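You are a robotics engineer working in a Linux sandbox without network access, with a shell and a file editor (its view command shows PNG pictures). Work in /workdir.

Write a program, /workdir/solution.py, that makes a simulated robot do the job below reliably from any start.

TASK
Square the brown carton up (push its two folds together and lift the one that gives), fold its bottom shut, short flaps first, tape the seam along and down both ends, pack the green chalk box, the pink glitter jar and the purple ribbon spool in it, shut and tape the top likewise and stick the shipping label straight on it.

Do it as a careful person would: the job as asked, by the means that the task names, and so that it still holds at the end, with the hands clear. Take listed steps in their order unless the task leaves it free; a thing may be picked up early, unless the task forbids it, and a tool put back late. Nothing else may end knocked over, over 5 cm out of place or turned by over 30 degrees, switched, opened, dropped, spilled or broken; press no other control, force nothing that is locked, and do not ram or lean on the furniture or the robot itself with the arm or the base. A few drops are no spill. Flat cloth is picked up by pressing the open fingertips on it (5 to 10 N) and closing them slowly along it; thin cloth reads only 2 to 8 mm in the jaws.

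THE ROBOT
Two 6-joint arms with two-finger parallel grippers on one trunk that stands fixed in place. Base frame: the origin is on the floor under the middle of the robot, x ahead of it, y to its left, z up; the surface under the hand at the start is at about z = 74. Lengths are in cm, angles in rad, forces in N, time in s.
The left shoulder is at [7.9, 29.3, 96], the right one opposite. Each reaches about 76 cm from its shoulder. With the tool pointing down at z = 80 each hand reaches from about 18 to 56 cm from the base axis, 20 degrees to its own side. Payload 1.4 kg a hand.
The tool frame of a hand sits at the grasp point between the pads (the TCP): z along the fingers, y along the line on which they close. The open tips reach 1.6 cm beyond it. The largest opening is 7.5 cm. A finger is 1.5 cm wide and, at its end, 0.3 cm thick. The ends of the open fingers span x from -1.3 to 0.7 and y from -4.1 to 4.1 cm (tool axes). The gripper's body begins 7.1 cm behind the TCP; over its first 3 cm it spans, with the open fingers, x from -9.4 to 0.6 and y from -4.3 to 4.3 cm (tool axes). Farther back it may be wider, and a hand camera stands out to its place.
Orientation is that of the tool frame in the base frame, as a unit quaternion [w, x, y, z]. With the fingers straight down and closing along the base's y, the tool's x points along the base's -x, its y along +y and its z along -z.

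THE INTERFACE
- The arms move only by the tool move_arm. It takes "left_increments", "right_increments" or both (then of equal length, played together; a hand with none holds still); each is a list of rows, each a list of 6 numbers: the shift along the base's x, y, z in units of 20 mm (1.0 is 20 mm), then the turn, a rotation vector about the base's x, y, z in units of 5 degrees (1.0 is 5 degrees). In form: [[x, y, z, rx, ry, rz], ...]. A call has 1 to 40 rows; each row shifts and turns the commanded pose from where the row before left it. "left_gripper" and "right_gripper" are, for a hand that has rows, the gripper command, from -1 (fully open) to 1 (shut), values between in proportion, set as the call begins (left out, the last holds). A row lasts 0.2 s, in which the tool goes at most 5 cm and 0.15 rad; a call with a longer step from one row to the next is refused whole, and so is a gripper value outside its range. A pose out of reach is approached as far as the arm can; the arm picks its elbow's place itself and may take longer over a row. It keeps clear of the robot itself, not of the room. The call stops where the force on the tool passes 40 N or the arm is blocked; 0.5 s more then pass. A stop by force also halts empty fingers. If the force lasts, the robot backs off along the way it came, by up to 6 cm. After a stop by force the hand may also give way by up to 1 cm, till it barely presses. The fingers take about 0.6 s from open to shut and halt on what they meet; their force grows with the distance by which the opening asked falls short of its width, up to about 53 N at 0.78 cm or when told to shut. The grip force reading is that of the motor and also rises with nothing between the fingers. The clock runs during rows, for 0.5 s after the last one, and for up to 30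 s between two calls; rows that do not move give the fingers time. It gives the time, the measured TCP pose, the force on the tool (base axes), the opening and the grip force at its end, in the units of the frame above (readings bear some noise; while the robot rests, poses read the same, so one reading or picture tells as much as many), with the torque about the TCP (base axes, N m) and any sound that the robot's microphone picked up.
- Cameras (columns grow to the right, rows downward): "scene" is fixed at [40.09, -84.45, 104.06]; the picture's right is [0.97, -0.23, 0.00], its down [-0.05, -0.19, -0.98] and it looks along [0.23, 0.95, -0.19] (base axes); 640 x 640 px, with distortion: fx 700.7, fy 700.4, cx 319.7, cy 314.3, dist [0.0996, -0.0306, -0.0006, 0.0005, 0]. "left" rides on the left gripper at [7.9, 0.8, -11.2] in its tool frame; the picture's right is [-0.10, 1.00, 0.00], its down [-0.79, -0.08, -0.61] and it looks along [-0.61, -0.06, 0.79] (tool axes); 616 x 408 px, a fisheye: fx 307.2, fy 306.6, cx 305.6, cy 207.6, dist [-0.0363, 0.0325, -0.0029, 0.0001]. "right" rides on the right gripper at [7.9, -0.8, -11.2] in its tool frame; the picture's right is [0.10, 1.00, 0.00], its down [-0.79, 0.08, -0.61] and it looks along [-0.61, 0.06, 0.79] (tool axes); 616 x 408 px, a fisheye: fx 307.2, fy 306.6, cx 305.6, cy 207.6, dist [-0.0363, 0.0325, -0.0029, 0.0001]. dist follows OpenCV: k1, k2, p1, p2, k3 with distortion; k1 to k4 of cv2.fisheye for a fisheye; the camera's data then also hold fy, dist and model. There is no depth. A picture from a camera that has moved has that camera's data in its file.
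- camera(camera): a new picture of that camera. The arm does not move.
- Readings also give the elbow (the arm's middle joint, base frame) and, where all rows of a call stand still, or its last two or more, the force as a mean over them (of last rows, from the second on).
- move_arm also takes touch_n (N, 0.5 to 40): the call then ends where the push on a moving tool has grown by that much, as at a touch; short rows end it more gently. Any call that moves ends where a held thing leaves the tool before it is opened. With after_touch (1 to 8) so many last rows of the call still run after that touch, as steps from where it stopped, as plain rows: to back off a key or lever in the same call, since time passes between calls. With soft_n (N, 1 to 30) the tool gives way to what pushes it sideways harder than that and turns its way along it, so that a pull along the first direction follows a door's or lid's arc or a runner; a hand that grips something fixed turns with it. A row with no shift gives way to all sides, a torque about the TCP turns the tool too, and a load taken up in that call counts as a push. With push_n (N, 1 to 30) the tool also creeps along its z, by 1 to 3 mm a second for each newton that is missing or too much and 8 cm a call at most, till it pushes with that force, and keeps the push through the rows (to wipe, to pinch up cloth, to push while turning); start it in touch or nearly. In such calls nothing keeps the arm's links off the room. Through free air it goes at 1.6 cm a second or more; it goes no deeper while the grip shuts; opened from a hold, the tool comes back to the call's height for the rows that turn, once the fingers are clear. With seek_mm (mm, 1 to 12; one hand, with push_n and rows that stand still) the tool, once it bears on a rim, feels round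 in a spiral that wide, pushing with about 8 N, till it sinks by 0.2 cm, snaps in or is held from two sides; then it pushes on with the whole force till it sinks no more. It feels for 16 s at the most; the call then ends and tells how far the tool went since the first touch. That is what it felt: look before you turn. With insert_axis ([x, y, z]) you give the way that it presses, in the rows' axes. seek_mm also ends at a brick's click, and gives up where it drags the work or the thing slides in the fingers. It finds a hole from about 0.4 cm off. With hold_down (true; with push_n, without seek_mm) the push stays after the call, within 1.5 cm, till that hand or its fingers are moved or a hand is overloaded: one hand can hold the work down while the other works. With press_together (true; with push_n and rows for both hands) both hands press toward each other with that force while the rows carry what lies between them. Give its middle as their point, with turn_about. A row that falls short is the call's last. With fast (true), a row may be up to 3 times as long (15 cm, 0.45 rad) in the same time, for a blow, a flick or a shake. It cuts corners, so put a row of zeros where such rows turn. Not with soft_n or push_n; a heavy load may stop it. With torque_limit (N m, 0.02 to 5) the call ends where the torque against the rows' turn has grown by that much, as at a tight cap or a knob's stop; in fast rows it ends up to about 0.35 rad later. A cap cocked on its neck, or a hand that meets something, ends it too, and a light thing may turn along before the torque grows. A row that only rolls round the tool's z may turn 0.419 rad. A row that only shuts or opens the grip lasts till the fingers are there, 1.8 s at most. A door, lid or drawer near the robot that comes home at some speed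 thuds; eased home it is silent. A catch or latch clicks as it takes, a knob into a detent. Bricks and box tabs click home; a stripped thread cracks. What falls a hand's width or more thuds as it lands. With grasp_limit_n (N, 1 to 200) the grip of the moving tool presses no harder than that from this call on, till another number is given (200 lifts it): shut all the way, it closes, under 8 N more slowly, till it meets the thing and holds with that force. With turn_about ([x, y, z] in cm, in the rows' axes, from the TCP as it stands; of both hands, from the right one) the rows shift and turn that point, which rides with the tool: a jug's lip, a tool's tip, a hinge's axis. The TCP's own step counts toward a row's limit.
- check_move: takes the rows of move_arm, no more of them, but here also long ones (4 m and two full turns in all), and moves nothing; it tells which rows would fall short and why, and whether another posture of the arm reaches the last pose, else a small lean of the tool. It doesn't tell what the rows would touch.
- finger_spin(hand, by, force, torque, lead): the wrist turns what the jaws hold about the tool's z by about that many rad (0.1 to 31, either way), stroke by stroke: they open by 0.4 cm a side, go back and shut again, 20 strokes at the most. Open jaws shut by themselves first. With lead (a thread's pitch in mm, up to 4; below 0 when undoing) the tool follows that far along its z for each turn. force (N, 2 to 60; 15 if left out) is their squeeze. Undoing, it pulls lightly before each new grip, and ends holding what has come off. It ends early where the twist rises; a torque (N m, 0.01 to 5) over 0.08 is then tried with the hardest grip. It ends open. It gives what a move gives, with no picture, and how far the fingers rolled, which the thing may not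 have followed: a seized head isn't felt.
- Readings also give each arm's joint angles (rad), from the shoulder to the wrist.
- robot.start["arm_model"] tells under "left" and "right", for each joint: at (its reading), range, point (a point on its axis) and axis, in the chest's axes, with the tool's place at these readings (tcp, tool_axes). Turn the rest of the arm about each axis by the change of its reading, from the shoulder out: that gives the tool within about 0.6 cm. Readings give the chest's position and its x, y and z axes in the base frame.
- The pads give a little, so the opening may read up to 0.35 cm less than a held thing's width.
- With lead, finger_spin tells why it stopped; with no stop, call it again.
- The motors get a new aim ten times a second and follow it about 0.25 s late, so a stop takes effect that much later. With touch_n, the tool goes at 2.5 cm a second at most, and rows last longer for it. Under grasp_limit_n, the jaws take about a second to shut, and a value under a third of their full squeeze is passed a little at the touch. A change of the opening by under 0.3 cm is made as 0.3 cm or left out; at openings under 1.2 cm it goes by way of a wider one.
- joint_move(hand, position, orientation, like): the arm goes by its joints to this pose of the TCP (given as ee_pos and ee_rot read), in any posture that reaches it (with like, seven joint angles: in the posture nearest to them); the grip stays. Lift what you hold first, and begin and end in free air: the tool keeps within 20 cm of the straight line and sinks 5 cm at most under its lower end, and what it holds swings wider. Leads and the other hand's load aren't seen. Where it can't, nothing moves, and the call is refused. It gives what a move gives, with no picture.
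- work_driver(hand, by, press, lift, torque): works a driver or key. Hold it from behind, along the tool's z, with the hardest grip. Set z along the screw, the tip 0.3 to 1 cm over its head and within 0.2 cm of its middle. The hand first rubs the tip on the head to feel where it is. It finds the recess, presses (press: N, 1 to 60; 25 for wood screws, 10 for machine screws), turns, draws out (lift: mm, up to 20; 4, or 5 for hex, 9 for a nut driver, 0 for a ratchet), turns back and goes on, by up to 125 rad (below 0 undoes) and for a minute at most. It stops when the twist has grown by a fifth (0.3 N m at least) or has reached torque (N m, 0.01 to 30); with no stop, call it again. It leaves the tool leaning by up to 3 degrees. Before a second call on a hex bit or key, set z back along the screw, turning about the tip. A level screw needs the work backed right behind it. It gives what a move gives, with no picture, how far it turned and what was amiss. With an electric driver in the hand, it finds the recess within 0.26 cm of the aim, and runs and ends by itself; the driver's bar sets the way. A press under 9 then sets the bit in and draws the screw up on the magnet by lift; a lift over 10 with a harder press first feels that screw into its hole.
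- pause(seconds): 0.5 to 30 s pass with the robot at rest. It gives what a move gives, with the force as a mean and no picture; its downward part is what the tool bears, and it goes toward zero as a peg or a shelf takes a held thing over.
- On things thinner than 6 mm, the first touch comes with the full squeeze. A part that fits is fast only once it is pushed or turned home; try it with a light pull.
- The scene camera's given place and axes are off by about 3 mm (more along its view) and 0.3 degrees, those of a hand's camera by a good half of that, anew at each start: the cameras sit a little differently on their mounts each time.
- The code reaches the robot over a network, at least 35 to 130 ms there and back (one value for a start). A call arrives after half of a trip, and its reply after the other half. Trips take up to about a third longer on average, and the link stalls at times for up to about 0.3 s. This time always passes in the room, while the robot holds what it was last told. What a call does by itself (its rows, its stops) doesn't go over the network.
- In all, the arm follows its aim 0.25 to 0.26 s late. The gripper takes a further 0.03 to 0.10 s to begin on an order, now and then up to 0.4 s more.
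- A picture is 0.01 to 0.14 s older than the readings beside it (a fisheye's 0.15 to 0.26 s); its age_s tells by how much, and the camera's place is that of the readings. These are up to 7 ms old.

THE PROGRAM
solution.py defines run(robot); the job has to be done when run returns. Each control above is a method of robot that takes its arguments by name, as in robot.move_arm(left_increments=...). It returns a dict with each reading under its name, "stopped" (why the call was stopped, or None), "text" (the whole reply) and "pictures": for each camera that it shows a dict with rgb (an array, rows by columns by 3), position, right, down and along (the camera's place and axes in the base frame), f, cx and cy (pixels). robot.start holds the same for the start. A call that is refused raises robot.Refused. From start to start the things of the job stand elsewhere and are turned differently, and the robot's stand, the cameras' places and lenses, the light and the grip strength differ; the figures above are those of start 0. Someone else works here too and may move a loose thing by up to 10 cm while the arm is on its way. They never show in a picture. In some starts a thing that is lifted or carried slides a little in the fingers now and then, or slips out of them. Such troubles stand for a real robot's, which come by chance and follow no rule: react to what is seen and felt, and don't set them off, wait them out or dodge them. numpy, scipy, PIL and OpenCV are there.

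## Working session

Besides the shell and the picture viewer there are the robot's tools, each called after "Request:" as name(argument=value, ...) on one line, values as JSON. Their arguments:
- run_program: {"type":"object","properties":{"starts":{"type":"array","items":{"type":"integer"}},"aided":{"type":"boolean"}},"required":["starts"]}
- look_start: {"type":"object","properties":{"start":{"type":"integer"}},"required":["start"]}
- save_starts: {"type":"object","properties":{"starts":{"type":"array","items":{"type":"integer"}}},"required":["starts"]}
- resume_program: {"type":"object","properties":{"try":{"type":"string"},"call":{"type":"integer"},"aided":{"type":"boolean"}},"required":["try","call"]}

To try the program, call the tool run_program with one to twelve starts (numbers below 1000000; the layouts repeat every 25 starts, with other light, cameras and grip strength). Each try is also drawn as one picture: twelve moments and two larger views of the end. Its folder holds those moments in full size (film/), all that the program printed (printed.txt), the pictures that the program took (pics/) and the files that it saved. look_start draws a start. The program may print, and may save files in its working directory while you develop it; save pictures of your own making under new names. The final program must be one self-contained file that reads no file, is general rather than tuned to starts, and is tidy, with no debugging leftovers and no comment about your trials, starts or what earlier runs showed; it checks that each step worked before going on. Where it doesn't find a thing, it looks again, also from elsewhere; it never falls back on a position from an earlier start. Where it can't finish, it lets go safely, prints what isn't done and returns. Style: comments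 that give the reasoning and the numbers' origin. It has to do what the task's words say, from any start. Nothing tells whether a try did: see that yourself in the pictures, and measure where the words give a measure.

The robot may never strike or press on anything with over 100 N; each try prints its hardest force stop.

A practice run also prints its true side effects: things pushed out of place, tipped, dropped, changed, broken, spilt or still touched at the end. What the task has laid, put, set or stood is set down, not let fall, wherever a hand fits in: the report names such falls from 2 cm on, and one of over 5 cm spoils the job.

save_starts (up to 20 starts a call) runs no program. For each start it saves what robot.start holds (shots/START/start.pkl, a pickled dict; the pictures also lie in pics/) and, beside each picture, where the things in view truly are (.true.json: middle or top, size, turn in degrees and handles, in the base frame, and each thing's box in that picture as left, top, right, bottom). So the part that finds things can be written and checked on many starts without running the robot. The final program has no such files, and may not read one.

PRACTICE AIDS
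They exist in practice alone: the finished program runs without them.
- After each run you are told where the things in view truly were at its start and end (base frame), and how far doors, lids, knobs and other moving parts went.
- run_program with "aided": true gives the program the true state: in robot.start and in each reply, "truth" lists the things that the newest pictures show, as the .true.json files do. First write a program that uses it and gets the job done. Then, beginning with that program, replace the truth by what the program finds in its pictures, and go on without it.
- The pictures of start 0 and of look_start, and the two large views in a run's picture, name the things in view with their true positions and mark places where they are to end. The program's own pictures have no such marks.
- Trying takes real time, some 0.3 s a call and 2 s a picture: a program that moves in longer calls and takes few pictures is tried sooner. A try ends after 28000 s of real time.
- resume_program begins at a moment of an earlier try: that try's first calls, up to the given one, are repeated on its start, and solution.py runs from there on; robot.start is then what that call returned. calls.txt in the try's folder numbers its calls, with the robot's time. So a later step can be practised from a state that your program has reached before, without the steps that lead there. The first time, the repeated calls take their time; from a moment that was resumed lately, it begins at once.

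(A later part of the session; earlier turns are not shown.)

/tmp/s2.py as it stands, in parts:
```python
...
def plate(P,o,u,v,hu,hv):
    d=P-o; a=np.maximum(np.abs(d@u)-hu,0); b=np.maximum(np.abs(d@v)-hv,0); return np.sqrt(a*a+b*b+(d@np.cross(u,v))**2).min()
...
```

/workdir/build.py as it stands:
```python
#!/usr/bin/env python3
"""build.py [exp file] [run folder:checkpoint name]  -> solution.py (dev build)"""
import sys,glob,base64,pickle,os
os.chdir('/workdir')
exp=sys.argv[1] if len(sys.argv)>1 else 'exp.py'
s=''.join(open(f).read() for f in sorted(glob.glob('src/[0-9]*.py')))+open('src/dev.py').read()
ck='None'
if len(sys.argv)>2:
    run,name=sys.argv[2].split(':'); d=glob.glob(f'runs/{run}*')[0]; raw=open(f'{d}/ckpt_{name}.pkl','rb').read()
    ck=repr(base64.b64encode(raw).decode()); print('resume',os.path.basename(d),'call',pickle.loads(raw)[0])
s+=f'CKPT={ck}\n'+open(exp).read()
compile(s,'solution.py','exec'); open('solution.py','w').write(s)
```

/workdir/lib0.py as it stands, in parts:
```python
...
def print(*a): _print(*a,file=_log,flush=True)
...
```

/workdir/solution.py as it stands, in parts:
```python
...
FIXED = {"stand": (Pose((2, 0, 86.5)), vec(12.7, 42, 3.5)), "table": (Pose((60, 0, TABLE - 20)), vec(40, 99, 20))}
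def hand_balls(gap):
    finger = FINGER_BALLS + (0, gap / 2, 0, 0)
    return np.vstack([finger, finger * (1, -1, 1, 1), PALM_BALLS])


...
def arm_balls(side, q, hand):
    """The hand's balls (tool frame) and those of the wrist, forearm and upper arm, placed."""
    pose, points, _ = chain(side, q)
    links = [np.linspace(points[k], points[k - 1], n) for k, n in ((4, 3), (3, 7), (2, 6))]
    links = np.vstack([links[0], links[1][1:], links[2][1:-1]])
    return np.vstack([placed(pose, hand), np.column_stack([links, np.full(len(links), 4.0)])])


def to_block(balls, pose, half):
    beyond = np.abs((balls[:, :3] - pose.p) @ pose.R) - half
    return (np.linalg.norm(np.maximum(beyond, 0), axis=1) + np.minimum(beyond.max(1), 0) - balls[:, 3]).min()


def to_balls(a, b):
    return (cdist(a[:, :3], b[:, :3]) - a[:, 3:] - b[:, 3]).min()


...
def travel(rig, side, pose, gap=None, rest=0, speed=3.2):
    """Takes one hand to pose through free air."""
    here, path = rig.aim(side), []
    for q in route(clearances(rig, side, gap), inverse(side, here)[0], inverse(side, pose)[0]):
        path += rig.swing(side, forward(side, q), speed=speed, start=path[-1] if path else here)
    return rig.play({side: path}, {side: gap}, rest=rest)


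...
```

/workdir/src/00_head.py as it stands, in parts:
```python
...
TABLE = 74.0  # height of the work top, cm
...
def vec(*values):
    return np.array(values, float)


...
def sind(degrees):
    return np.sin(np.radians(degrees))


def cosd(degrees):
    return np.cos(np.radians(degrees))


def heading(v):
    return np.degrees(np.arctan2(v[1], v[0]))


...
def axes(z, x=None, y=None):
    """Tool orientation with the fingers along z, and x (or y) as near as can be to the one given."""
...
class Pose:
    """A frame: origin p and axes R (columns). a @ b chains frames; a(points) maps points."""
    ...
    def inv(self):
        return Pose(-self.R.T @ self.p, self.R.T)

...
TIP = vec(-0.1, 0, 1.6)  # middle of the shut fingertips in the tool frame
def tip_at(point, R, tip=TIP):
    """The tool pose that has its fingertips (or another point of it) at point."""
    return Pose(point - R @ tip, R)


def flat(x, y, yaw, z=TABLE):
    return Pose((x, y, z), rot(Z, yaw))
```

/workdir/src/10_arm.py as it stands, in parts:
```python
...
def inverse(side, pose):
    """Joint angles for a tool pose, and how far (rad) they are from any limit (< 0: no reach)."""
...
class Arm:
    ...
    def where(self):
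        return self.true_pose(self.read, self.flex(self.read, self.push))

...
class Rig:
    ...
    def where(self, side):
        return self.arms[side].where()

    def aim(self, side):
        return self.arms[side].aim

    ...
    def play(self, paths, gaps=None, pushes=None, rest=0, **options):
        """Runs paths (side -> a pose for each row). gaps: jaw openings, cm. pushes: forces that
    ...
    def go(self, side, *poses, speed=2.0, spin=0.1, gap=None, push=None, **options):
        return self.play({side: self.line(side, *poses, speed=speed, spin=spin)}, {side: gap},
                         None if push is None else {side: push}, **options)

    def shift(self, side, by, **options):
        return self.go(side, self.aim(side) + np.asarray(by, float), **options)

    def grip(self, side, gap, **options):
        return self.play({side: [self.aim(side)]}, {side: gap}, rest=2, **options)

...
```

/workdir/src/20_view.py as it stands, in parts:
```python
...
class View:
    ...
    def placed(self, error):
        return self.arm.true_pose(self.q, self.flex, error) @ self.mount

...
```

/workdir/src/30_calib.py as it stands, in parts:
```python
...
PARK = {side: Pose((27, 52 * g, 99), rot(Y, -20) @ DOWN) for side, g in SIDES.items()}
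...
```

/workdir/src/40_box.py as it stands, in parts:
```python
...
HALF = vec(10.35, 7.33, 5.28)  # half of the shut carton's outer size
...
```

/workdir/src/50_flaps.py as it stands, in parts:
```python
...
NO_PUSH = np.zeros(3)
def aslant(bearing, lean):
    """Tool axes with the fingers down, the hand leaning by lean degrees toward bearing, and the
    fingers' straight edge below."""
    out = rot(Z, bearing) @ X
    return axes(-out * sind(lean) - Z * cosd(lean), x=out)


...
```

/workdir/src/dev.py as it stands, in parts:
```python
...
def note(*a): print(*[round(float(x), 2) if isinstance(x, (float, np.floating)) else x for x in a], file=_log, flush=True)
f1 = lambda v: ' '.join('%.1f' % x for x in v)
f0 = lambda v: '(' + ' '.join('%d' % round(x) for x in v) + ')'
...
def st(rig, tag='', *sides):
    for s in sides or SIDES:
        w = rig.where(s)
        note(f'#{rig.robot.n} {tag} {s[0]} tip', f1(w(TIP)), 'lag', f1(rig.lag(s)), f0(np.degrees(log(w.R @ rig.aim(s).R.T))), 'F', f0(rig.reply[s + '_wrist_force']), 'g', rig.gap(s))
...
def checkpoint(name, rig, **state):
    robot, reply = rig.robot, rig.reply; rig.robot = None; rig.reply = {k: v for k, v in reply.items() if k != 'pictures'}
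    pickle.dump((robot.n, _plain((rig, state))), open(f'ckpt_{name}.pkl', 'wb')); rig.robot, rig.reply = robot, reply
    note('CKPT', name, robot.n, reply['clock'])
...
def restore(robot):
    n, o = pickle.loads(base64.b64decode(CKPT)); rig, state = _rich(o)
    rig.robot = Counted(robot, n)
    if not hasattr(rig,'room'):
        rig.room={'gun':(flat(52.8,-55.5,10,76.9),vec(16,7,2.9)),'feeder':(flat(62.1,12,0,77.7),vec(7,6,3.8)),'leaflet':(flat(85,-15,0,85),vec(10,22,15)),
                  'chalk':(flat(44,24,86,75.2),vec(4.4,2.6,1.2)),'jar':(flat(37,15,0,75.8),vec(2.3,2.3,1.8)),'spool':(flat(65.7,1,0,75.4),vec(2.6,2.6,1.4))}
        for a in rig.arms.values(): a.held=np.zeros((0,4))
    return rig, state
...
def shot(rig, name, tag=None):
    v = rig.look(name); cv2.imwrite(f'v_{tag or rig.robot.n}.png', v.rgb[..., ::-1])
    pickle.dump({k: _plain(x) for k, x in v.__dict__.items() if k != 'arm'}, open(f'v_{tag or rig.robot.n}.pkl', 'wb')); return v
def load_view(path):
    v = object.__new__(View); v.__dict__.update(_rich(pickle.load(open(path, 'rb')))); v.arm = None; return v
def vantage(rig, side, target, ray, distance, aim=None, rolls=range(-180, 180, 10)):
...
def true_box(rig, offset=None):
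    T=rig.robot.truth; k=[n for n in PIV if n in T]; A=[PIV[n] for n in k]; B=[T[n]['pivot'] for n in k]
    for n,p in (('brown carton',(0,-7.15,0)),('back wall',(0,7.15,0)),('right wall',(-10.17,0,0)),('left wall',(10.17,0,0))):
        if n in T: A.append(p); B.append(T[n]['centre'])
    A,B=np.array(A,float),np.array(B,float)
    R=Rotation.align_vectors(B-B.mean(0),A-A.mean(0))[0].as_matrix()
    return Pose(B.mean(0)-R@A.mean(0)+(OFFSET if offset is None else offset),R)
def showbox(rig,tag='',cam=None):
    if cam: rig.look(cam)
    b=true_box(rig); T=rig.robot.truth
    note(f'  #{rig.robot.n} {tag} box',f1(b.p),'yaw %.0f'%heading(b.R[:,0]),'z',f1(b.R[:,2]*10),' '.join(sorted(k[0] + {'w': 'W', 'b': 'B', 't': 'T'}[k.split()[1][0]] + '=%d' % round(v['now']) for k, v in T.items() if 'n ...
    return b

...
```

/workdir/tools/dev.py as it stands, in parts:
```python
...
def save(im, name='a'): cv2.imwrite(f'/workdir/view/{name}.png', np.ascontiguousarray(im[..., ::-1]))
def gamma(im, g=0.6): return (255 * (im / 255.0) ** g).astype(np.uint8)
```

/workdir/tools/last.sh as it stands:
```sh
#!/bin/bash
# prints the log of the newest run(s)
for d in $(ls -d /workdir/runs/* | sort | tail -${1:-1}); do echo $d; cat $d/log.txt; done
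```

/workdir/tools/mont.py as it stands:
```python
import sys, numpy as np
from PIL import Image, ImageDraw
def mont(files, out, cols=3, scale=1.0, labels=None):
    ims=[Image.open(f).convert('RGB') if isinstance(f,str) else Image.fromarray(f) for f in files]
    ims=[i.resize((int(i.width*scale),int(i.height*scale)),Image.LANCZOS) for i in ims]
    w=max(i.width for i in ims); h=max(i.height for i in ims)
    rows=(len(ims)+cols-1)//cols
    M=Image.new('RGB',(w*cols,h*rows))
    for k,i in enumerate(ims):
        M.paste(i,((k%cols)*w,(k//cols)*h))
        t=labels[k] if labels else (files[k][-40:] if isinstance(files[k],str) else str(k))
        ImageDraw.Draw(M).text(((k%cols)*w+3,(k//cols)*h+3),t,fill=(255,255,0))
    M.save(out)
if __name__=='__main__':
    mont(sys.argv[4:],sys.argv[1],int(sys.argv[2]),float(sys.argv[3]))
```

```bash
cd /workdir && cat > src/60_tape.py <<'EOF'


# ---------------------------------------------------------------- the tape gun
# Frame: origin in the middle of its pressure roller, x from the handle to the head, y toward
# the blade and the roll, z up while it lies on its side plate.

ROLLER = 1.2  # radius
GUN_LEVEL = TABLE + 2.9  # height of its middle plane while it lies
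GUN_WEIGHT, GUN_MIDDLE = 3.5, vec(-12, 5, 0)
GUN_BALLS = np.array([(0, 0, z, 1.4) for z in (-1.6, 0, 1.6)] + [(-3, 1.5, z, 1.8) for z in (-1.2, 1.2)]
                     + [(-10.5 + 2.8 * cosd(t), 6.2 + 2.8 * sind(t), 0, 2.9) for t in range(0, 360, 45)]
                     + [(x, 3.35, 0, 1.9) for x in np.arange(-28.5, -14, 2.5)])


def gun_block(gun):
    return gun @ Pose((-14.2, 5.1, 0)), vec(15.7, 6.6, 2.9)


def on_handle(x, tilt, camera_to_head):
    """Tool pose, in the gun's frame, of a grip from above on its handle."""
    return Pose((x, 3.35, -0.4), axes(vec(sind(tilt), 0, -cosd(tilt)), y=-Y if camera_to_head else Y))


CARRY_GRIP, WORK_GRIP = on_handle(-23, 10, False), on_handle(-19, 5, True)


def burden(rig, grip):
    """Tells the right arm that it bears the gun in this grip, or (None) nothing."""
    arm = rig.arms["right"]
    arm.weight, arm.held, arm.push_at = 0.0, np.zeros((0, 4)), TIP
    if grip:
        arm.weight, arm.weight_at = GUN_WEIGHT, grip.inv()(GUN_MIDDLE)
        arm.held, arm.push_at = placed(grip.inv(), GUN_BALLS), grip.inv().p


def take_gun(rig, gun, grip):
    rig.room["gun"] = gun_block(gun)
    travel(rig, "right", gun @ grip + 7 * Z, gap=6.0)
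    rig.go("right", gun @ grip, speed=1.0)
    rig.grip("right", 0); st(rig,'gun','right')
    burden(rig, grip)
    del rig.room["gun"]
    rig.shift("right", 5 * Z, speed=1.0)


def lay_gun(rig, gun, grip):
    travel(rig, "right", gun @ grip + 4 * Z, speed=2.2)
    rig.go("right", gun @ grip, speed=0.7)
    burden(rig, None)
    rig.grip("right", 6.0)
    rig.shift("right", 7 * Z)
    rig.room["gun"] = gun_block(gun)


def upright_gun(x, z, lean):
    """The gun in the lid frame: roller at (x, z), the handle leaning lean degrees the way it goes."""
    along, toward_blade = vec(-sind(lean), 0, -cosd(lean)), vec(-cosd(lean), 0, sind(lean))
    return Pose((x, 0, z), np.column_stack([along, toward_blade, np.cross(along, toward_blade)]))
EOF
cat > exp.py <<'EOF'
def experiment(robot):
    rig,S=restore(robot); r='right'
    b=showbox(rig,'','scene'); L=flat(*b.p[:2],heading(b.R[:,0]),91.38)
    rig.room['carton']=(L+-8.7*Z,vec(HALF[0],HALF[1],8.7))
    home=flat(51.9+0.9,-55.1-0.4,10,76.9)@Pose((14.15,-5.05,0))
    stage=flat(44,-52,60,76.9)@Pose((14.15,-5.05,0))
    take_gun(rig,home,CARRY_GRIP); lay_gun(rig,stage,CARRY_GRIP)
    take_gun(rig,stage,WORK_GRIP)
    travel(rig,r,L@upright_gun(-15,-5.5,-10)@WORK_GRIP,rest=2,speed=2.2); st(rig,'beside'); shot(rig,'scene'); note(rig.robot.truth.get('blue tape gun')); shot(rig,r)
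    checkpoint('gun',rig,L=L,home=home,stage=stage)
EOF
python3 - <<'EOF'
exec(open('/workdir/tools/dev.py').read())
for zz in (91.38,84.55):
  L=flat(46.1,-12.7,133,zz)
  H1=L@tip_at(vec(4,0,0),aslant(0,40),vec(.5,0,1.6)); H2=L@tip_at(vec(4,-5.3,0),aslant(-55,65),vec(.5,0,1.6))
  A=[arm_balls('left',inverse('left',H)[0],hand_balls(g)) for H,g in ((H1,4.5),(H2,0))]
  print(inverse('left',H1),inverse('left',H2))
  for d in (5,15):
   g=on_handle(-19,d,True)
   for x,z,l in ((-15,-5.5,-10),(-11.5,0,-10),(-6,1.2,-10),(-4,1.2,-10),(0,1.2,10),(5,1.2,30),(10,1.2,52),(11.5,-3,55),(11.5,-6,52),(11.5,-6,30),(15,-5,30)):
    G=L@upright_gun(x,z,l); q,m=inverse('right',G@g); B=arm_balls('right',q,hand_balls(2.2)); Gb=placed(G,GUN_BALLS)
    print(zz,d,x,z,l,'m %.2f'%m,q,'arm',np.array([to_balls(B,a) for a in A]),'gun',np.array([to_balls(Gb,a) for a in A]),np.array([to_block(B[:-4],*k) for k in list(FIXED.values())+[(L+-8*Z,vec(10.35,7.3,8))]]))
EOF
```

```text
(array([ 0.82,  0.6 ,  1.36,  0.49,  1.57, -0.  ]), np.float64(0.7823984669470271)) (array([ 0.46,  0.81,  1.17,  0.67,  0.5 , -1.02]), np.float64(0.4649643060744536))
91.38 5 -15 -5.5 -10 m 0.55 [-0.22  0.47  1.68 -0.43  0.59  0.05] arm [18.4  23.98] gun [17.63 18.52] [25.42 20.52 10.34]
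91.38 5 -11.5 0 -10 m 0.60 [-0.18  0.31  1.69 -0.29  0.63  0.06] arm [16.7  21.67] gun [12.99 13.96] [26.78 26.02 11.48]
91.38 5 -6 1.2 -10 m 0.68 [-0.09  0.15  1.85 -0.3   0.72  0.08] arm [12.76 17.46] gun [7.46 8.63] [27.02 27.22 10.97]
91.38 5 -4 1.2 -10 m 0.72 [-0.05  0.09  1.91 -0.31  0.76  0.08] arm [11.21 15.92] gun [5.46 6.78] [26.91 27.22 10.94]
91.38 5 0 1.2 10 m 0.89 [ 0.26 -0.21  2.16 -0.28  1.09 -0.22] arm [ 4.57 10.1 ] gun [0.15 3.44] [25.26 28.38 12.01]
91.38 5 5 1.2 30 m 0.72 [ 0.74 -0.34  2.33 -0.35  1.61 -0.52] arm [-4.04  7.53] gun [-5.16  1.8 ] [20.05 28.12 11.77]
91.38 5 10 1.2 52 m 0.65 [ 1.22 -0.14  2.41 -0.64  2.11 -0.88] arm [-0.24  7.1 ] gun [-4.42  3.25] [14.26 26.24 11.72]
91.38 5 11.5 -3 55 m 0.57 [ 1.29  0.04  2.48 -0.9   2.18 -0.93] arm [3.26 8.95] gun [-3.78  4.44] [10.09 21.66  9.83]
91.38 5 11.5 -6 52 m 0.52 [ 1.26  0.1   2.54 -1.    2.15 -0.87] arm [ 3.31 10.47] gun [-4.39  4.78] [ 8.92 19.04  8.28]
91.38 5 11.5 -6 30 m 0.52 [ 0.99 -0.19  2.53 -0.69  1.86 -0.5 ] arm [0.04 7.54] gun [-4.58  3.2 ] [12.29 20.92  6.57]
91.38 5 15 -5 30 m 0.58 [ 1.12 -0.17  2.47 -0.65  1.98 -0.49] arm [-0.06  8.52] gun [-3.18  3.83] [10.85 21.92  9.2 ]
91.38 15 -15 -5.5 -10 m 0.58 [-0.21  0.5   1.45  0.08  0.62 -0.2 ] arm [18.77 23.96] gun [17.63 18.52] [25.73 22.84 12.24]
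91.38 15 -11.5 0 -10 m 0.62 [-0.16  0.37  1.43  0.2   0.66 -0.17] arm [17.39 21.61] gun [12.99 13.96] [26.76 28.34 13.97]
91.38 15 -6 1.2 -10 m 0.70 [-0.07  0.2   1.61  0.15  0.74 -0.11] arm [13.52 17.39] gun [7.46 8.63] [27.9  29.54 13.57]
91.38 15 -4 1.2 -10 m 0.74 [-0.04  0.14  1.69  0.12  0.77 -0.09] arm [11.92 15.85] gun [5.46 6.78] [28.12 29.54 13.52]
91.38 15 0 1.2 10 m 1.08 [ 0.29 -0.18  1.97  0.05  1.17 -0.29] arm [ 4.65 10.01] gun [0.15 3.44] [25.66 30.71 14.58]
91.38 15 5 1.2 30 m 0.89 [ 0.79 -0.3   2.17 -0.07  1.74 -0.5 ] arm [-3.93  7.43] gun [-5.16  1.8 ] [20.26 30.17 14.09]
91.38 15 10 1.2 52 m 0.80 [ 1.26 -0.09  2.25 -0.37  2.28 -0.79] arm [-1.94  7.12] gun [-4.42  3.25] [14.18 27.69 14.21]
91.38 15 11.5 -3 55 m 0.72 [ 1.33  0.06  2.34 -0.61  2.36 -0.83] arm [2.08 7.65] gun [-3.78  4.44] [ 9.54 23.01 12.44]
91.38 15 11.5 -6 52 m 0.66 [ 1.3   0.09  2.4  -0.69  2.32 -0.77] arm [3.22 8.74] gun [-4.39  4.78] [ 7.99 20.49 10.84]
91.38 15 11.5 -6 30 m 0.68 [ 1.03 -0.19  2.37 -0.37  1.97 -0.44] arm [-1.68  7.49] gun [-4.58  3.2 ] [12.09 22.97  9.13]
91.38 15 15 -5 30 m 0.75 [ 1.15 -0.16  2.3  -0.31  2.09 -0.41] arm [-1.81  8.25] gun [-3.18  3.83] [11.09 23.97 11.72]
(array([ 0.82,  0.67,  1.52,  0.25,  1.57, -0.  ]), np.float64(1.0187564756303993)) (array([ 0.46,  0.89,  1.3 ,  0.46,  0.5 , -1.02]), np.float64(0.4649643060744536))
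84.55 5 -15 -5.5 -10 m 0.55 [-0.22  0.59  1.8  -0.67  0.59  0.05] arm [18.4  23.98] gun [17.63 18.52] [23.42 13.69 10.34]
84.55 5 -11.5 0 -10 m 0.60 [-0.18  0.4   1.86 -0.54  0.63  0.06] arm [16.7  21.67] gun [12.99 13.96] [24.82 19.19 11.48]
84.55 5 -6 1.2 -10 m 0.68 [-0.09  0.23  2.04 -0.57  0.72  0.08] arm [12.76 17.46] gun [7.46 8.63] [24.2  20.39 10.97]
84.55 5 -4 1.2 -10 m 0.72 [-0.05  0.18  2.1  -0.58  0.76  0.08] arm [11.21 15.92] gun [5.46 6.78] [23.59 20.39 10.94]
84.55 5 0 1.2 10 m 0.68 [ 0.26 -0.13  2.38 -0.58  1.09 -0.22] arm [ 4.57 10.1 ] gun [0.15 3.44] [20.64 21.55 12.01]
84.55 5 5 1.2 30 m 0.50 [ 0.74 -0.23  2.55 -0.67  1.61 -0.52] arm [-4.04  7.53] gun [-5.16  1.8 ] [16.01 21.29 11.77]
84.55 5 10 1.2 52 m 0.50 [ 1.22  0.06  2.56 -0.98  2.11 -0.88] arm [1.21 8.09] gun [-4.42  3.25] [ 9.72 19.41 11.72]
84.55 5 11.5 -3 55 m 0.29 [ 1.29  0.31  2.57 -1.25  2.18 -0.93] arm [ 5.26 10.83] gun [-3.78  4.44] [ 4.54 14.83  9.83]
84.55 5 11.5 -6 52 m 0.17 [ 1.26  0.4   2.6  -1.36  2.15 -0.87] arm [ 3.31 12.31] gun [-4.39  4.78] [ 2.48 12.21  8.28]
84.55 5 11.5 -6 30 m 0.38 [ 0.99  0.05  2.68 -1.08  1.86 -0.5 ] arm [0.54 7.54] gun [-4.58  3.2 ] [ 8.4  14.09  6.57]
84.55 5 15 -5 30 m 0.44 [ 1.12  0.05  2.62 -1.01  1.98 -0.49] arm [0.9  9.44] gun [-3.18  3.83] [ 8.17 15.09  9.2 ]
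84.55 15 -15 -5.5 -10 m 0.58 [-0.21  0.57  1.63 -0.17  0.62 -0.2 ] arm [18.77 23.96] gun [17.63 18.52] [24.86 16.01 12.24]
84.55 15 -11.5 0 -10 m 0.62 [-0.16  0.4   1.66 -0.06  0.66 -0.17] arm [17.39 21.61] gun [12.99 13.96] [26.23 21.51 13.97]
84.55 15 -6 1.2 -10 m 0.70 [-0.07  0.23  1.85 -0.12  0.74 -0.11] arm [13.52 17.39] gun [7.46 8.63] [26.41 22.71 13.57]
84.55 15 -4 1.2 -10 m 0.74 [-0.04  0.18  1.92 -0.15  0.77 -0.09] arm [11.92 15.85] gun [5.46 6.78] [26.21 22.71 13.52]
84.55 15 0 1.2 10 m 0.84 [ 0.29 -0.14  2.22 -0.23  1.17 -0.29] arm [ 4.65 10.01] gun [0.15 3.44] [22.16 23.88 14.58]
84.55 15 5 1.2 30 m 0.65 [ 0.79 -0.24  2.4  -0.36  1.74 -0.5 ] arm [-3.93  7.43] gun [-5.16  1.8 ] [15.93 23.34 14.09]
84.55 15 10 1.2 52 m 0.63 [ 1.26  0.05  2.42 -0.69  2.28 -0.79] arm [-0.08  8.05] gun [-4.42  3.25] [ 9.02 20.86 14.21]
84.55 15 11.5 -3 55 m 0.60 [ 1.33  0.27  2.45 -0.93  2.36 -0.83] arm [4.62 9.73] gun [-3.78  4.44] [ 5.53 16.18 12.44]
84.55 15 11.5 -6 52 m 0.51 [ 1.3   0.33  2.49 -1.02  2.32 -0.77] arm [ 3.22 10.92] gun [-4.39  4.78] [ 4.15 13.66 10.84]
84.55 15 11.5 -6 30 m 0.51 [ 1.03 -0.02  2.55 -0.71  1.97 -0.44] arm [-1.11  7.49] gun [-4.58  3.2 ] [ 9.08 16.14  9.13]
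84.55 15 15 -5 30 m 0.58 [ 1.15 -0.01  2.48 -0.64  2.09 -0.41] arm [-0.73  9.18] gun [-3.18  3.83] [ 7.05 17.14 11.72]
```

```bash
cd /workdir && sed -i 's/on_handle(-19, 5, True)/on_handle(-19, 10, True)/' src/60_tape.py && cat >> src/60_tape.py <<'EOF'


def tape_seam(rig, top, grip):
    """Rolls one strip up the right end, along the seam and down the left end. top: the lid
    frame on the flaps' upper face. The left hand holds the flaps down when it begins."""
    wall = HALF[0] + ROLLER

    def roll(x, z, lean, ahead, down, speed=0.5, rest=0):
        rig.go("right", top @ upright_gun(x, z, lean) @ grip, speed=speed, spin=0.05, push=top.R @ vec(ahead, 0, -down), rest=rest)
        at = (top.inv() @ rig.where("right") @ grip.inv()).p
        b=top.inv()@true_box(rig); note(f'#{rig.robot.n}',(round(x,1),round(z,1),lean,ahead,down),'at',f1(at),'F',f0(rig.reply['right_wrist_force']@top.R),'box',f1(b.p),'tilt',f0(b.R[:2,2]*57))
        return at

    roll(-wall, -5.5, -10, 0, 0)
    roll(-wall, -5.5, -10, 3.5, 0, rest=2)
    roll(-wall, -0.2, -10, 3.5, 0)
    for z in np.arange(0.2, 2.5, 0.4):
        x = roll(-wall, z, -10, 3.5, 0)[0]
        if x > -HALF[0]:
            break
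    rig.arms["right"].aim, rig.arms["right"].push = top @ upright_gun(x, ROLLER, -10) @ grip, -4.5 * Z
    roll(-4, ROLLER, -10, 0.3, 5)
    rig.play({"left": [rig.aim("left")] * 2}, pushes={"left": NO_PUSH})
    brace = top @ tip_at(vec(2, -5.6, 0), aslant(-50, 60), vec(0.5, 0, 1.6))
    rig.go("left", rig.aim("left") + (3 * Z + 2 * top.R[:, 0]), speed=1); showbox(rig)
    rig.go("left", brace + 3 * Z, brace + 1.5 * Z, gap=0)
    rig.go("left", brace, speed=0.5)
    rig.play({"left": [brace] * 3}, pushes={"left": -12 * Z}); st(rig,'brace','left'); showbox(rig)
    roll(2, ROLLER, 20, 0.3, 5)
    roll(9.5, ROLLER, 55, 0.3, 5)
    checkpoint('far',rig,L=top)
    for x in np.arange(10.2, 14, 0.6):
        if roll(x, ROLLER, 55, 0.3, 5)[2] < 0.5:
            break
    rig.arms["right"].aim, rig.arms["right"].push = top @ upright_gun(wall, -0.4, 55) @ grip, NO_PUSH
    roll(wall, -1.0, 55, -3.5, 0, speed=0.2)
    roll(wall, -6, 55, -3.5, 0.3)
    checkpoint('down',rig,L=top)
    for lean in (48,41,34,27):
        roll(wall, -6, lean, -3.5, 0)
    roll(wall, -6, 27, 0, 0)
    roll(wall + 3, -6, 27, 0, 0)
    roll(wall + 4, 3, 27, 0, 0, speed=1)
EOF
cat >> exp.py <<'EOF'
    tape_seam(rig,L,WORK_GRIP)
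    rig.play({"left": [rig.aim("left")] * 2}, pushes={"left": NO_PUSH}); rig.shift('left',5*Z); showbox(rig)
    lay_gun(rig,stage,WORK_GRIP)
    checkpoint('taped',rig,L=L,home=home,stage=stage)
    shot(rig,'scene')
    travel(rig,'left',vantage(rig,'left',L(vec(6,0,-2)),L.R@vec(-1,0,-0.8),26),gap=7.5,rest=2); shot(rig,'left','L')
    travel(rig,'left',PARK['left'])
    travel(rig,'right',vantage(rig,'right',L(vec(-7,0,-2)),L.R@vec(0.8,-0.6,-0.7),24),gap=7.5,rest=2); shot(rig,'right','R')
EOF
./build.py exp.py 045:long
```

```text
resume 045_start8 call 134
```

Request:
resume_program(try="045_start8", call=134, aided=true)

```text
start 8: the program ran to its end; ended at 378 s after 54 calls; force stops 0; side effects: none; picture: runs/046_start8/film.png
truly, at the start (base frame, cm): brown carton middle [47.0, -15.0, 74.2], turned -90.0 degrees; green chalk box middle [43.2, 24.5, 75.2], turned 86.0 degrees; brown carton inside top [42.5, -15.0, 81.3], turned -90.0 degrees; pink glitter jar middle [36.2, 15.4, 75.8], turned -156.0 degrees; purple ribbon spool middle [64.9, 1.5, 75.4], turned -24.0 degrees; shipping label middle [58.8, 12.5, 81.5], turned -90.0 degrees; brown carton left bottom flap middle [38.8, -12.0, 74.8], turned to 0.0 degrees (shut 90.0, open 0.0); brown carton front bottom flap middle [38.4, -15.0, 74.2], turned to 0.0 degrees (shut 90.0, open 0.0); brown carton left wall middle [47.0, -12.0, 74.8], turned to 2.0 degrees (shut 90.0, open 0.0); brown carton back bottom flap middle [38.4, -29.0, 75.1], turned to 0.0 degrees (shut 90.0, open 0.0); brown carton back wall middle [47.0, -29.0, 75.1], turned to 178.0 degrees (shut 90.0, open 0.0); brown carton left top flap middle [55.2, -12.0, 74.8], turned to 0.0 degrees (shut 90.0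, open 0.0); label feeder middle [62.1, 12.5, 77.7], turned -90.0 degrees; brown carton front top flap middle [55.6, -15.0, 74.2], turned to 0.0 degrees (shut 90.0, open 0.0); brown carton back top flap middle [55.6, -29.0, 75.1], turned to 0.0 degrees (shut 90.0, open 0.0)
truly, at the end (base frame, cm): brown carton middle [42.8, -17.8, 86.1], turned -40.0 degrees; green chalk box middle [43.2, 24.5, 75.2], turned 86.0 degrees; brown carton inside top [47.5, -12.3, 90.6], turned -40.0 degrees; pink glitter jar middle [36.2, 15.4, 75.8], turned -156.0 degrees; purple ribbon spool middle [64.9, 1.5, 75.4], turned -24.0 degrees; shipping label middle [58.8, 12.5, 81.5], turned -90.0 degrees; brown carton right bottom flap middle [52.8, -16.7, 90.8], turned to 90.5 degrees (shut 90.0, open 0.0); brown carton right wall middle [55.5, -19.1, 86.1], turned to 87.3 degrees (shut 90.0, open 0.0); brown carton front bottom flap middle [45.1, -15.1, 91.2], turned to 90.3 degrees (shut 90.0, open 0.0); brown carton back bottom flap middle [50.3, -10.0, 91.2], turned to 90.3 degrees (shut 90.0, open 0.0); brown carton right top flap middle [55.5, -19.1, 77.9], turned to -0.0 degrees (shut 90.0, open 0.0); brown carton front top flap middle [42.9, -17.7, 77.5], turned to 1.1 degrees (shut 90.0, open 0.0); brown carton left bottom flap middle [42.6, -8.4, 90.8], turned to 90.0 degrees (shut 90.0, open 0.0); brown carton back wall middle [52.6, -7.3, 86.1], turned to 92.7 degrees (shut 90.0, open 0.0); brown carton left wall middle [39.9, -5.9, 86.1], turned to 87.3 degrees (shut 90.0, open 0.0); brown carton back top flap middle [52.5, -7.3, 77.5], turned to 1.6 degrees (shut 90.0, open 0.0)
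truly, parts that move: brown carton left bottom flap turns from 90 (shut) to 0 (open) degrees: 0 at the start, 0 to 90.3 on the way, 90 at the end; brown carton front bottom flap turns from 90 (shut) to 0 (open) degrees: 0 at the start, -1.5 to 90.4 on the way, 90.3 at the end; brown carton left wall turns from 90 (shut) to 0 (open) degrees: 2 at the start, 2 to 88.4 on the way, 87.3 at the end; brown carton back bottom flap turns from 90 (shut) to 0 (open) degrees: 0 at the start, -5.2 to 90.4 on the way, 90.3 at the end; brown carton back wall turns from 90 (shut) to 0 (open) degrees: 178 at the start, 91.6 to 178 on the way, 92.7 at the end; brown carton left top flap turns from 90 (shut) to 0 (open) degrees: 0 at the start, 0 to 6.4 on the way, 6.2 at the end; brown carton front top flap turns from 90 (shut) to 0 (open) degrees: 0 at the start, -0.1 to 1.1 on the way, 1.1 at the end; brown carton back top flap turns from 90 (shut) to 0 (open) degrees: 0 at the start, 0 to 1.6 on the way, 1.6 at the end
```

```bash
cd /workdir && tools/last.sh | sed 's/np.float64//g' | cut -c1-200
```

```text
/workdir/runs/046_start8
  #135  box 46.1 -12.7 86.1 yaw 133 z -0.0 -0.0 -10.0 bB=90 bT=1 fB=90 fT=0 lB=90 lT=6 rB=91 rW=87
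#138 gun r tip 44.7 -58.5 74.7 lag -0.0 0.2 -0.2 (0 0 0) F (-3 2 1) g 2.18
#146 gun r tip 43.2 -56.9 74.8 lag 0.1 -0.0 -0.1 (0 0 0) F (1 0 2) g 2.18
#148 beside l tip 44.2 -10.3 92.4 lag 0.5 -0.2 0.6 (-1 -3 1) F (-1 2 14) g 4.5
#148 beside r tip 62.4 -27.0 103.3 lag 0.1 0.0 -0.5 (0 1 0) F (1 0 -2) g 2.18
{'name': 'blue tape gun', 'centre': [60.8, -28.7, 99.2], 'size': [30.7, 12.5, 5.8], 'yaw': 130.0, 'tilt': 91, 'foot_top_z': [83.0, 115.5], 'handles': [[60.6, -28.7, 108.8]]}
CKPT gun 150 277.2
#151 ((-11.5), -5.5, -10, 0, 0) at -11.4 0.3 -6.3 F (-5 -3 -4) box -0.0 0.0 -5.3 tilt (0 0)
#152 ((-11.5), -5.5, -10, 3.5, 0) at -11.4 0.2 -6.3 F (-5 -2 -5) box -0.0 0.0 -5.3 tilt (0 0)
  SOUND 153 ['rip, rip']
#153 ((-11.5), -0.2, -10, 3.5, 0) at -11.4 0.3 -1.1 F (-4 -1 -7) box -0.0 0.0 -5.3 tilt (0 0)
#154 ((-11.5), (0.2), -10, 3.5, 0) at -10.9 0.3 -0.2 F (-4 2 -5) box -0.0 0.0 -5.3 tilt (0 0)
#155 ((-11.5), (0.6), -10, 3.5, 0) at -7.0 0.7 0.9 F (-4 -2 -3) box -0.0 0.0 -5.3 tilt (0 0)
  SOUND 156 ['rip, rip']
#156 (-4, 1.2, -10, 0.3, 5) at -4.1 0.2 0.7 F (-5 -3 1) box -0.0 0.0 -5.3 tilt (0 0)
  #158  box 46.1 -12.8 86.1 yaw 133 z -0.0 -0.0 -10.0 bB=90 bT=1 fB=90 fT=1 lB=90 lT=6 rB=91 rW=87
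#161 brace l tip 49.2 -7.6 92.3 lag 0.4 0.2 0.4 (-1 -2 1) F (0 1 13) g 0.0
  #161  box 46.1 -12.8 86.1 yaw 133 z -0.0 -0.0 -10.0 bB=90 bT=1 fB=90 fT=1 lB=90 lT=6 rB=91 rW=87
  SOUND 162 ['rip, rip, rip, rip']
#162 (2, 1.2, 20, 0.3, 5) at 2.0 0.3 0.7 F (-2 -3 2) box -0.0 0.0 -5.3 tilt (0 0)
  SOUND 163 ['rip, rip, rip, rip']
#163 (9.5, 1.2, 55, 0.3, 5) at 9.2 0.3 0.7 F (-2 2 0) box -0.0 0.0 -5.3 tilt (0 0)
CKPT far 163 310.7
#164 ((10.2), 1.2, 55, 0.3, 5) at 11.2 0.4 -1.0 F (-1 1 -2) box -0.0 0.0 -5.3 tilt (0 0)
  SOUND 165 ['rip']
#165 ((11.5), -1.0, 55, -3.5, 0) at 11.1 0.1 -1.2 F (4 -1 -4) box -0.0 0.0 -5.3 tilt (0 0)
  SOUND 166 ['rip']
#166 ((11.5), -6, 55, -3.5, 0.3) at 11.2 0.1 -6.2 F (4 -1 -1) box -0.0 0.0 -5.3 tilt (0 0)
CKPT down 166 315.6
#167 ((11.5), -6, 48, -3.5, 0) at 11.2 0.4 -6.4 F (4 0 -7) box -0.0 0.0 -5.3 tilt (0 0)
  SOUND 168 ['snap']
#168 ((11.5), -6, 41, -3.5, 0) at 11.3 0.3 -6.4 F (4 1 -8) box -0.0 0.0 -5.3 tilt (0 0)
#169 ((11.5), -6, 34, -3.5, 0) at 11.6 0.1 -6.3 F (6 -2 -9) box -0.0 -0.1 -5.3 tilt (0 0)
#170 ((11.5), -6, 27, -3.5, 0) at 11.9 -0.4 -5.7 F (7 0 -7) box -0.0 -0.1 -5.3 tilt (0 0)
#171 ((11.5), -6, 27, 0, 0) at 12.0 -0.4 -5.8 F (2 -3 -5) box -0.0 -0.1 -5.3 tilt (0 0)
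#172 ((14.6), -6, 27, 0, 0) at 14.2 0.5 -6.9 F (-2 3 -7) box -0.0 -0.1 -5.3 tilt (0 0)
#173 ((15.6), 3, 27, 0, 0) at 15.1 0.3 2.4 F (-1 -1 -6) box -0.0 -0.1 -5.3 tilt (0 0)
  #175  box 46.2 -12.7 86.1 yaw 133 z -0.0 -0.0 -10.0 bB=90 bT=2 fB=90 fT=0 lB=90 lT=6 rB=91 rW=87
  !! margin 175 right -2.95 [-2.18 -0.54  1.88  4.49  1.49  2.73]
CKPT taped 182 363.7
```

```bash
cd /workdir
ls runs/046_start8 runs/046_start8/pics; python3 tools/mont.py view/a.png 2 1 runs/046_start8/v_L.png runs/046_start8/v_R.png runs/046_start8/v_150.png; tail -n +1 runs/046_start8/calls.txt | sed -n '175,190p' | cut -c1-160
```

```text
runs/046_start8:
calls.txt
ckpt_down.pkl
ckpt_far.pkl
ckpt_gun.pkl
ckpt_taped.pkl
film
film.png
log.txt
pics
printed.txt
solution.py
v_149.pkl
v_149.png
v_150.pkl
v_150.png
v_183.pkl
v_183.png
v_L.pkl
v_L.png
v_R.pkl
v_R.png

runs/046_start8/pics:
169_scene.json
169_scene.png
170_scene.json
170_scene.png
186_scene.json
186_scene.png
187_right.json
187_right.png
224_scene.json
224_scene.png
226_left.json
226_left.png
229_right.json
229_right.png
175 329.7 s move_arm
176 338.6 s move_arm
177 347.1 s move_arm
178 355.8 s move_arm
179 359.4 s move_arm
180 361.2 s move_arm
181 362.3 s move_arm
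182 363.7 s move_arm
183 363.8 s camera
184 368.1 s move_arm
185 368.1 s camera
186 373.8 s move_arm
187 377.4 s move_arm
188 377.5 s camera
```

View /workdir/view/a.png

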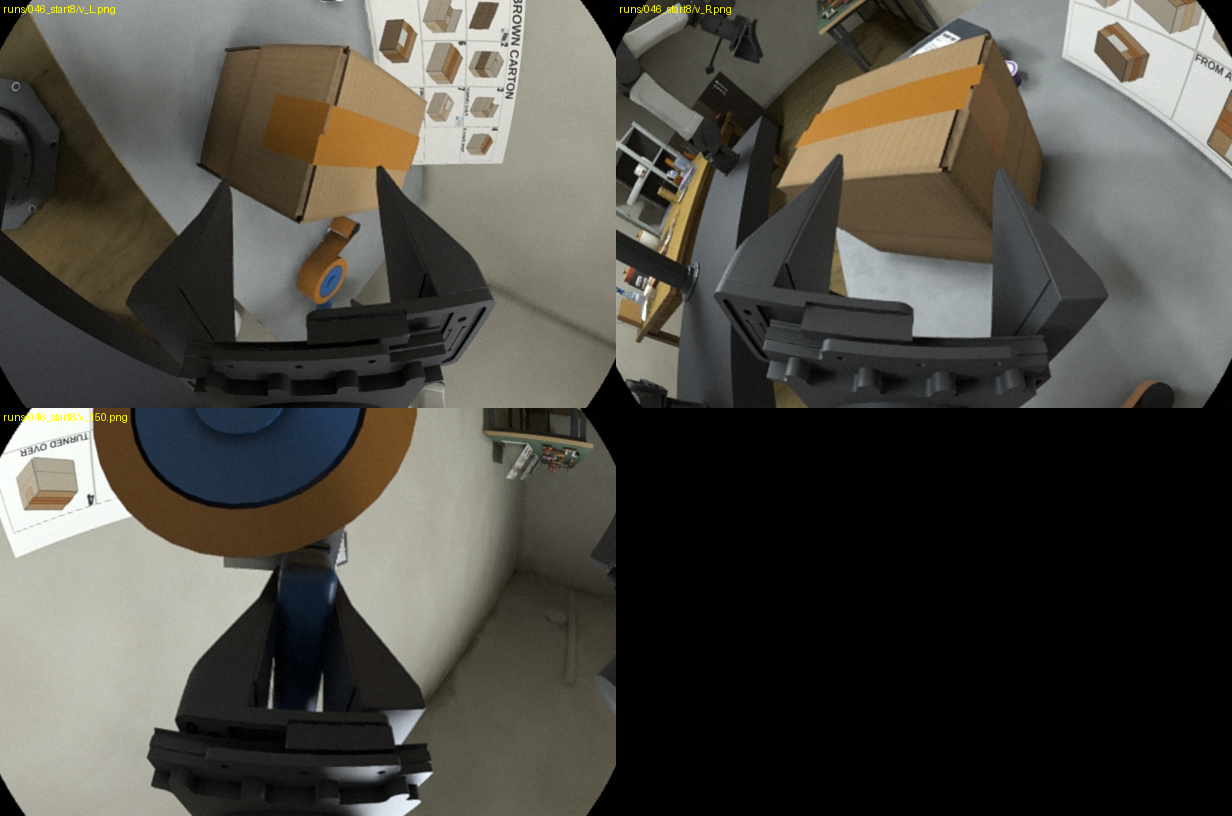

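```bash
cd /workdir && python3 - <<'EOF'
exec(open('/workdir/tools/dev.py').read())
a=load_view('runs/046_start8/v_L.pkl').rgb[30:230,230:440]; b=load_view('runs/046_start8/v_R.pkl').rgb[20:220,230:440]
save(cv2.resize(gamma(np.hstack([a,b]),0.7),None,fx=2.6,fy=2.6,interpolation=cv2.INTER_CUBIC))
EOF
```

```text
(no output)
```

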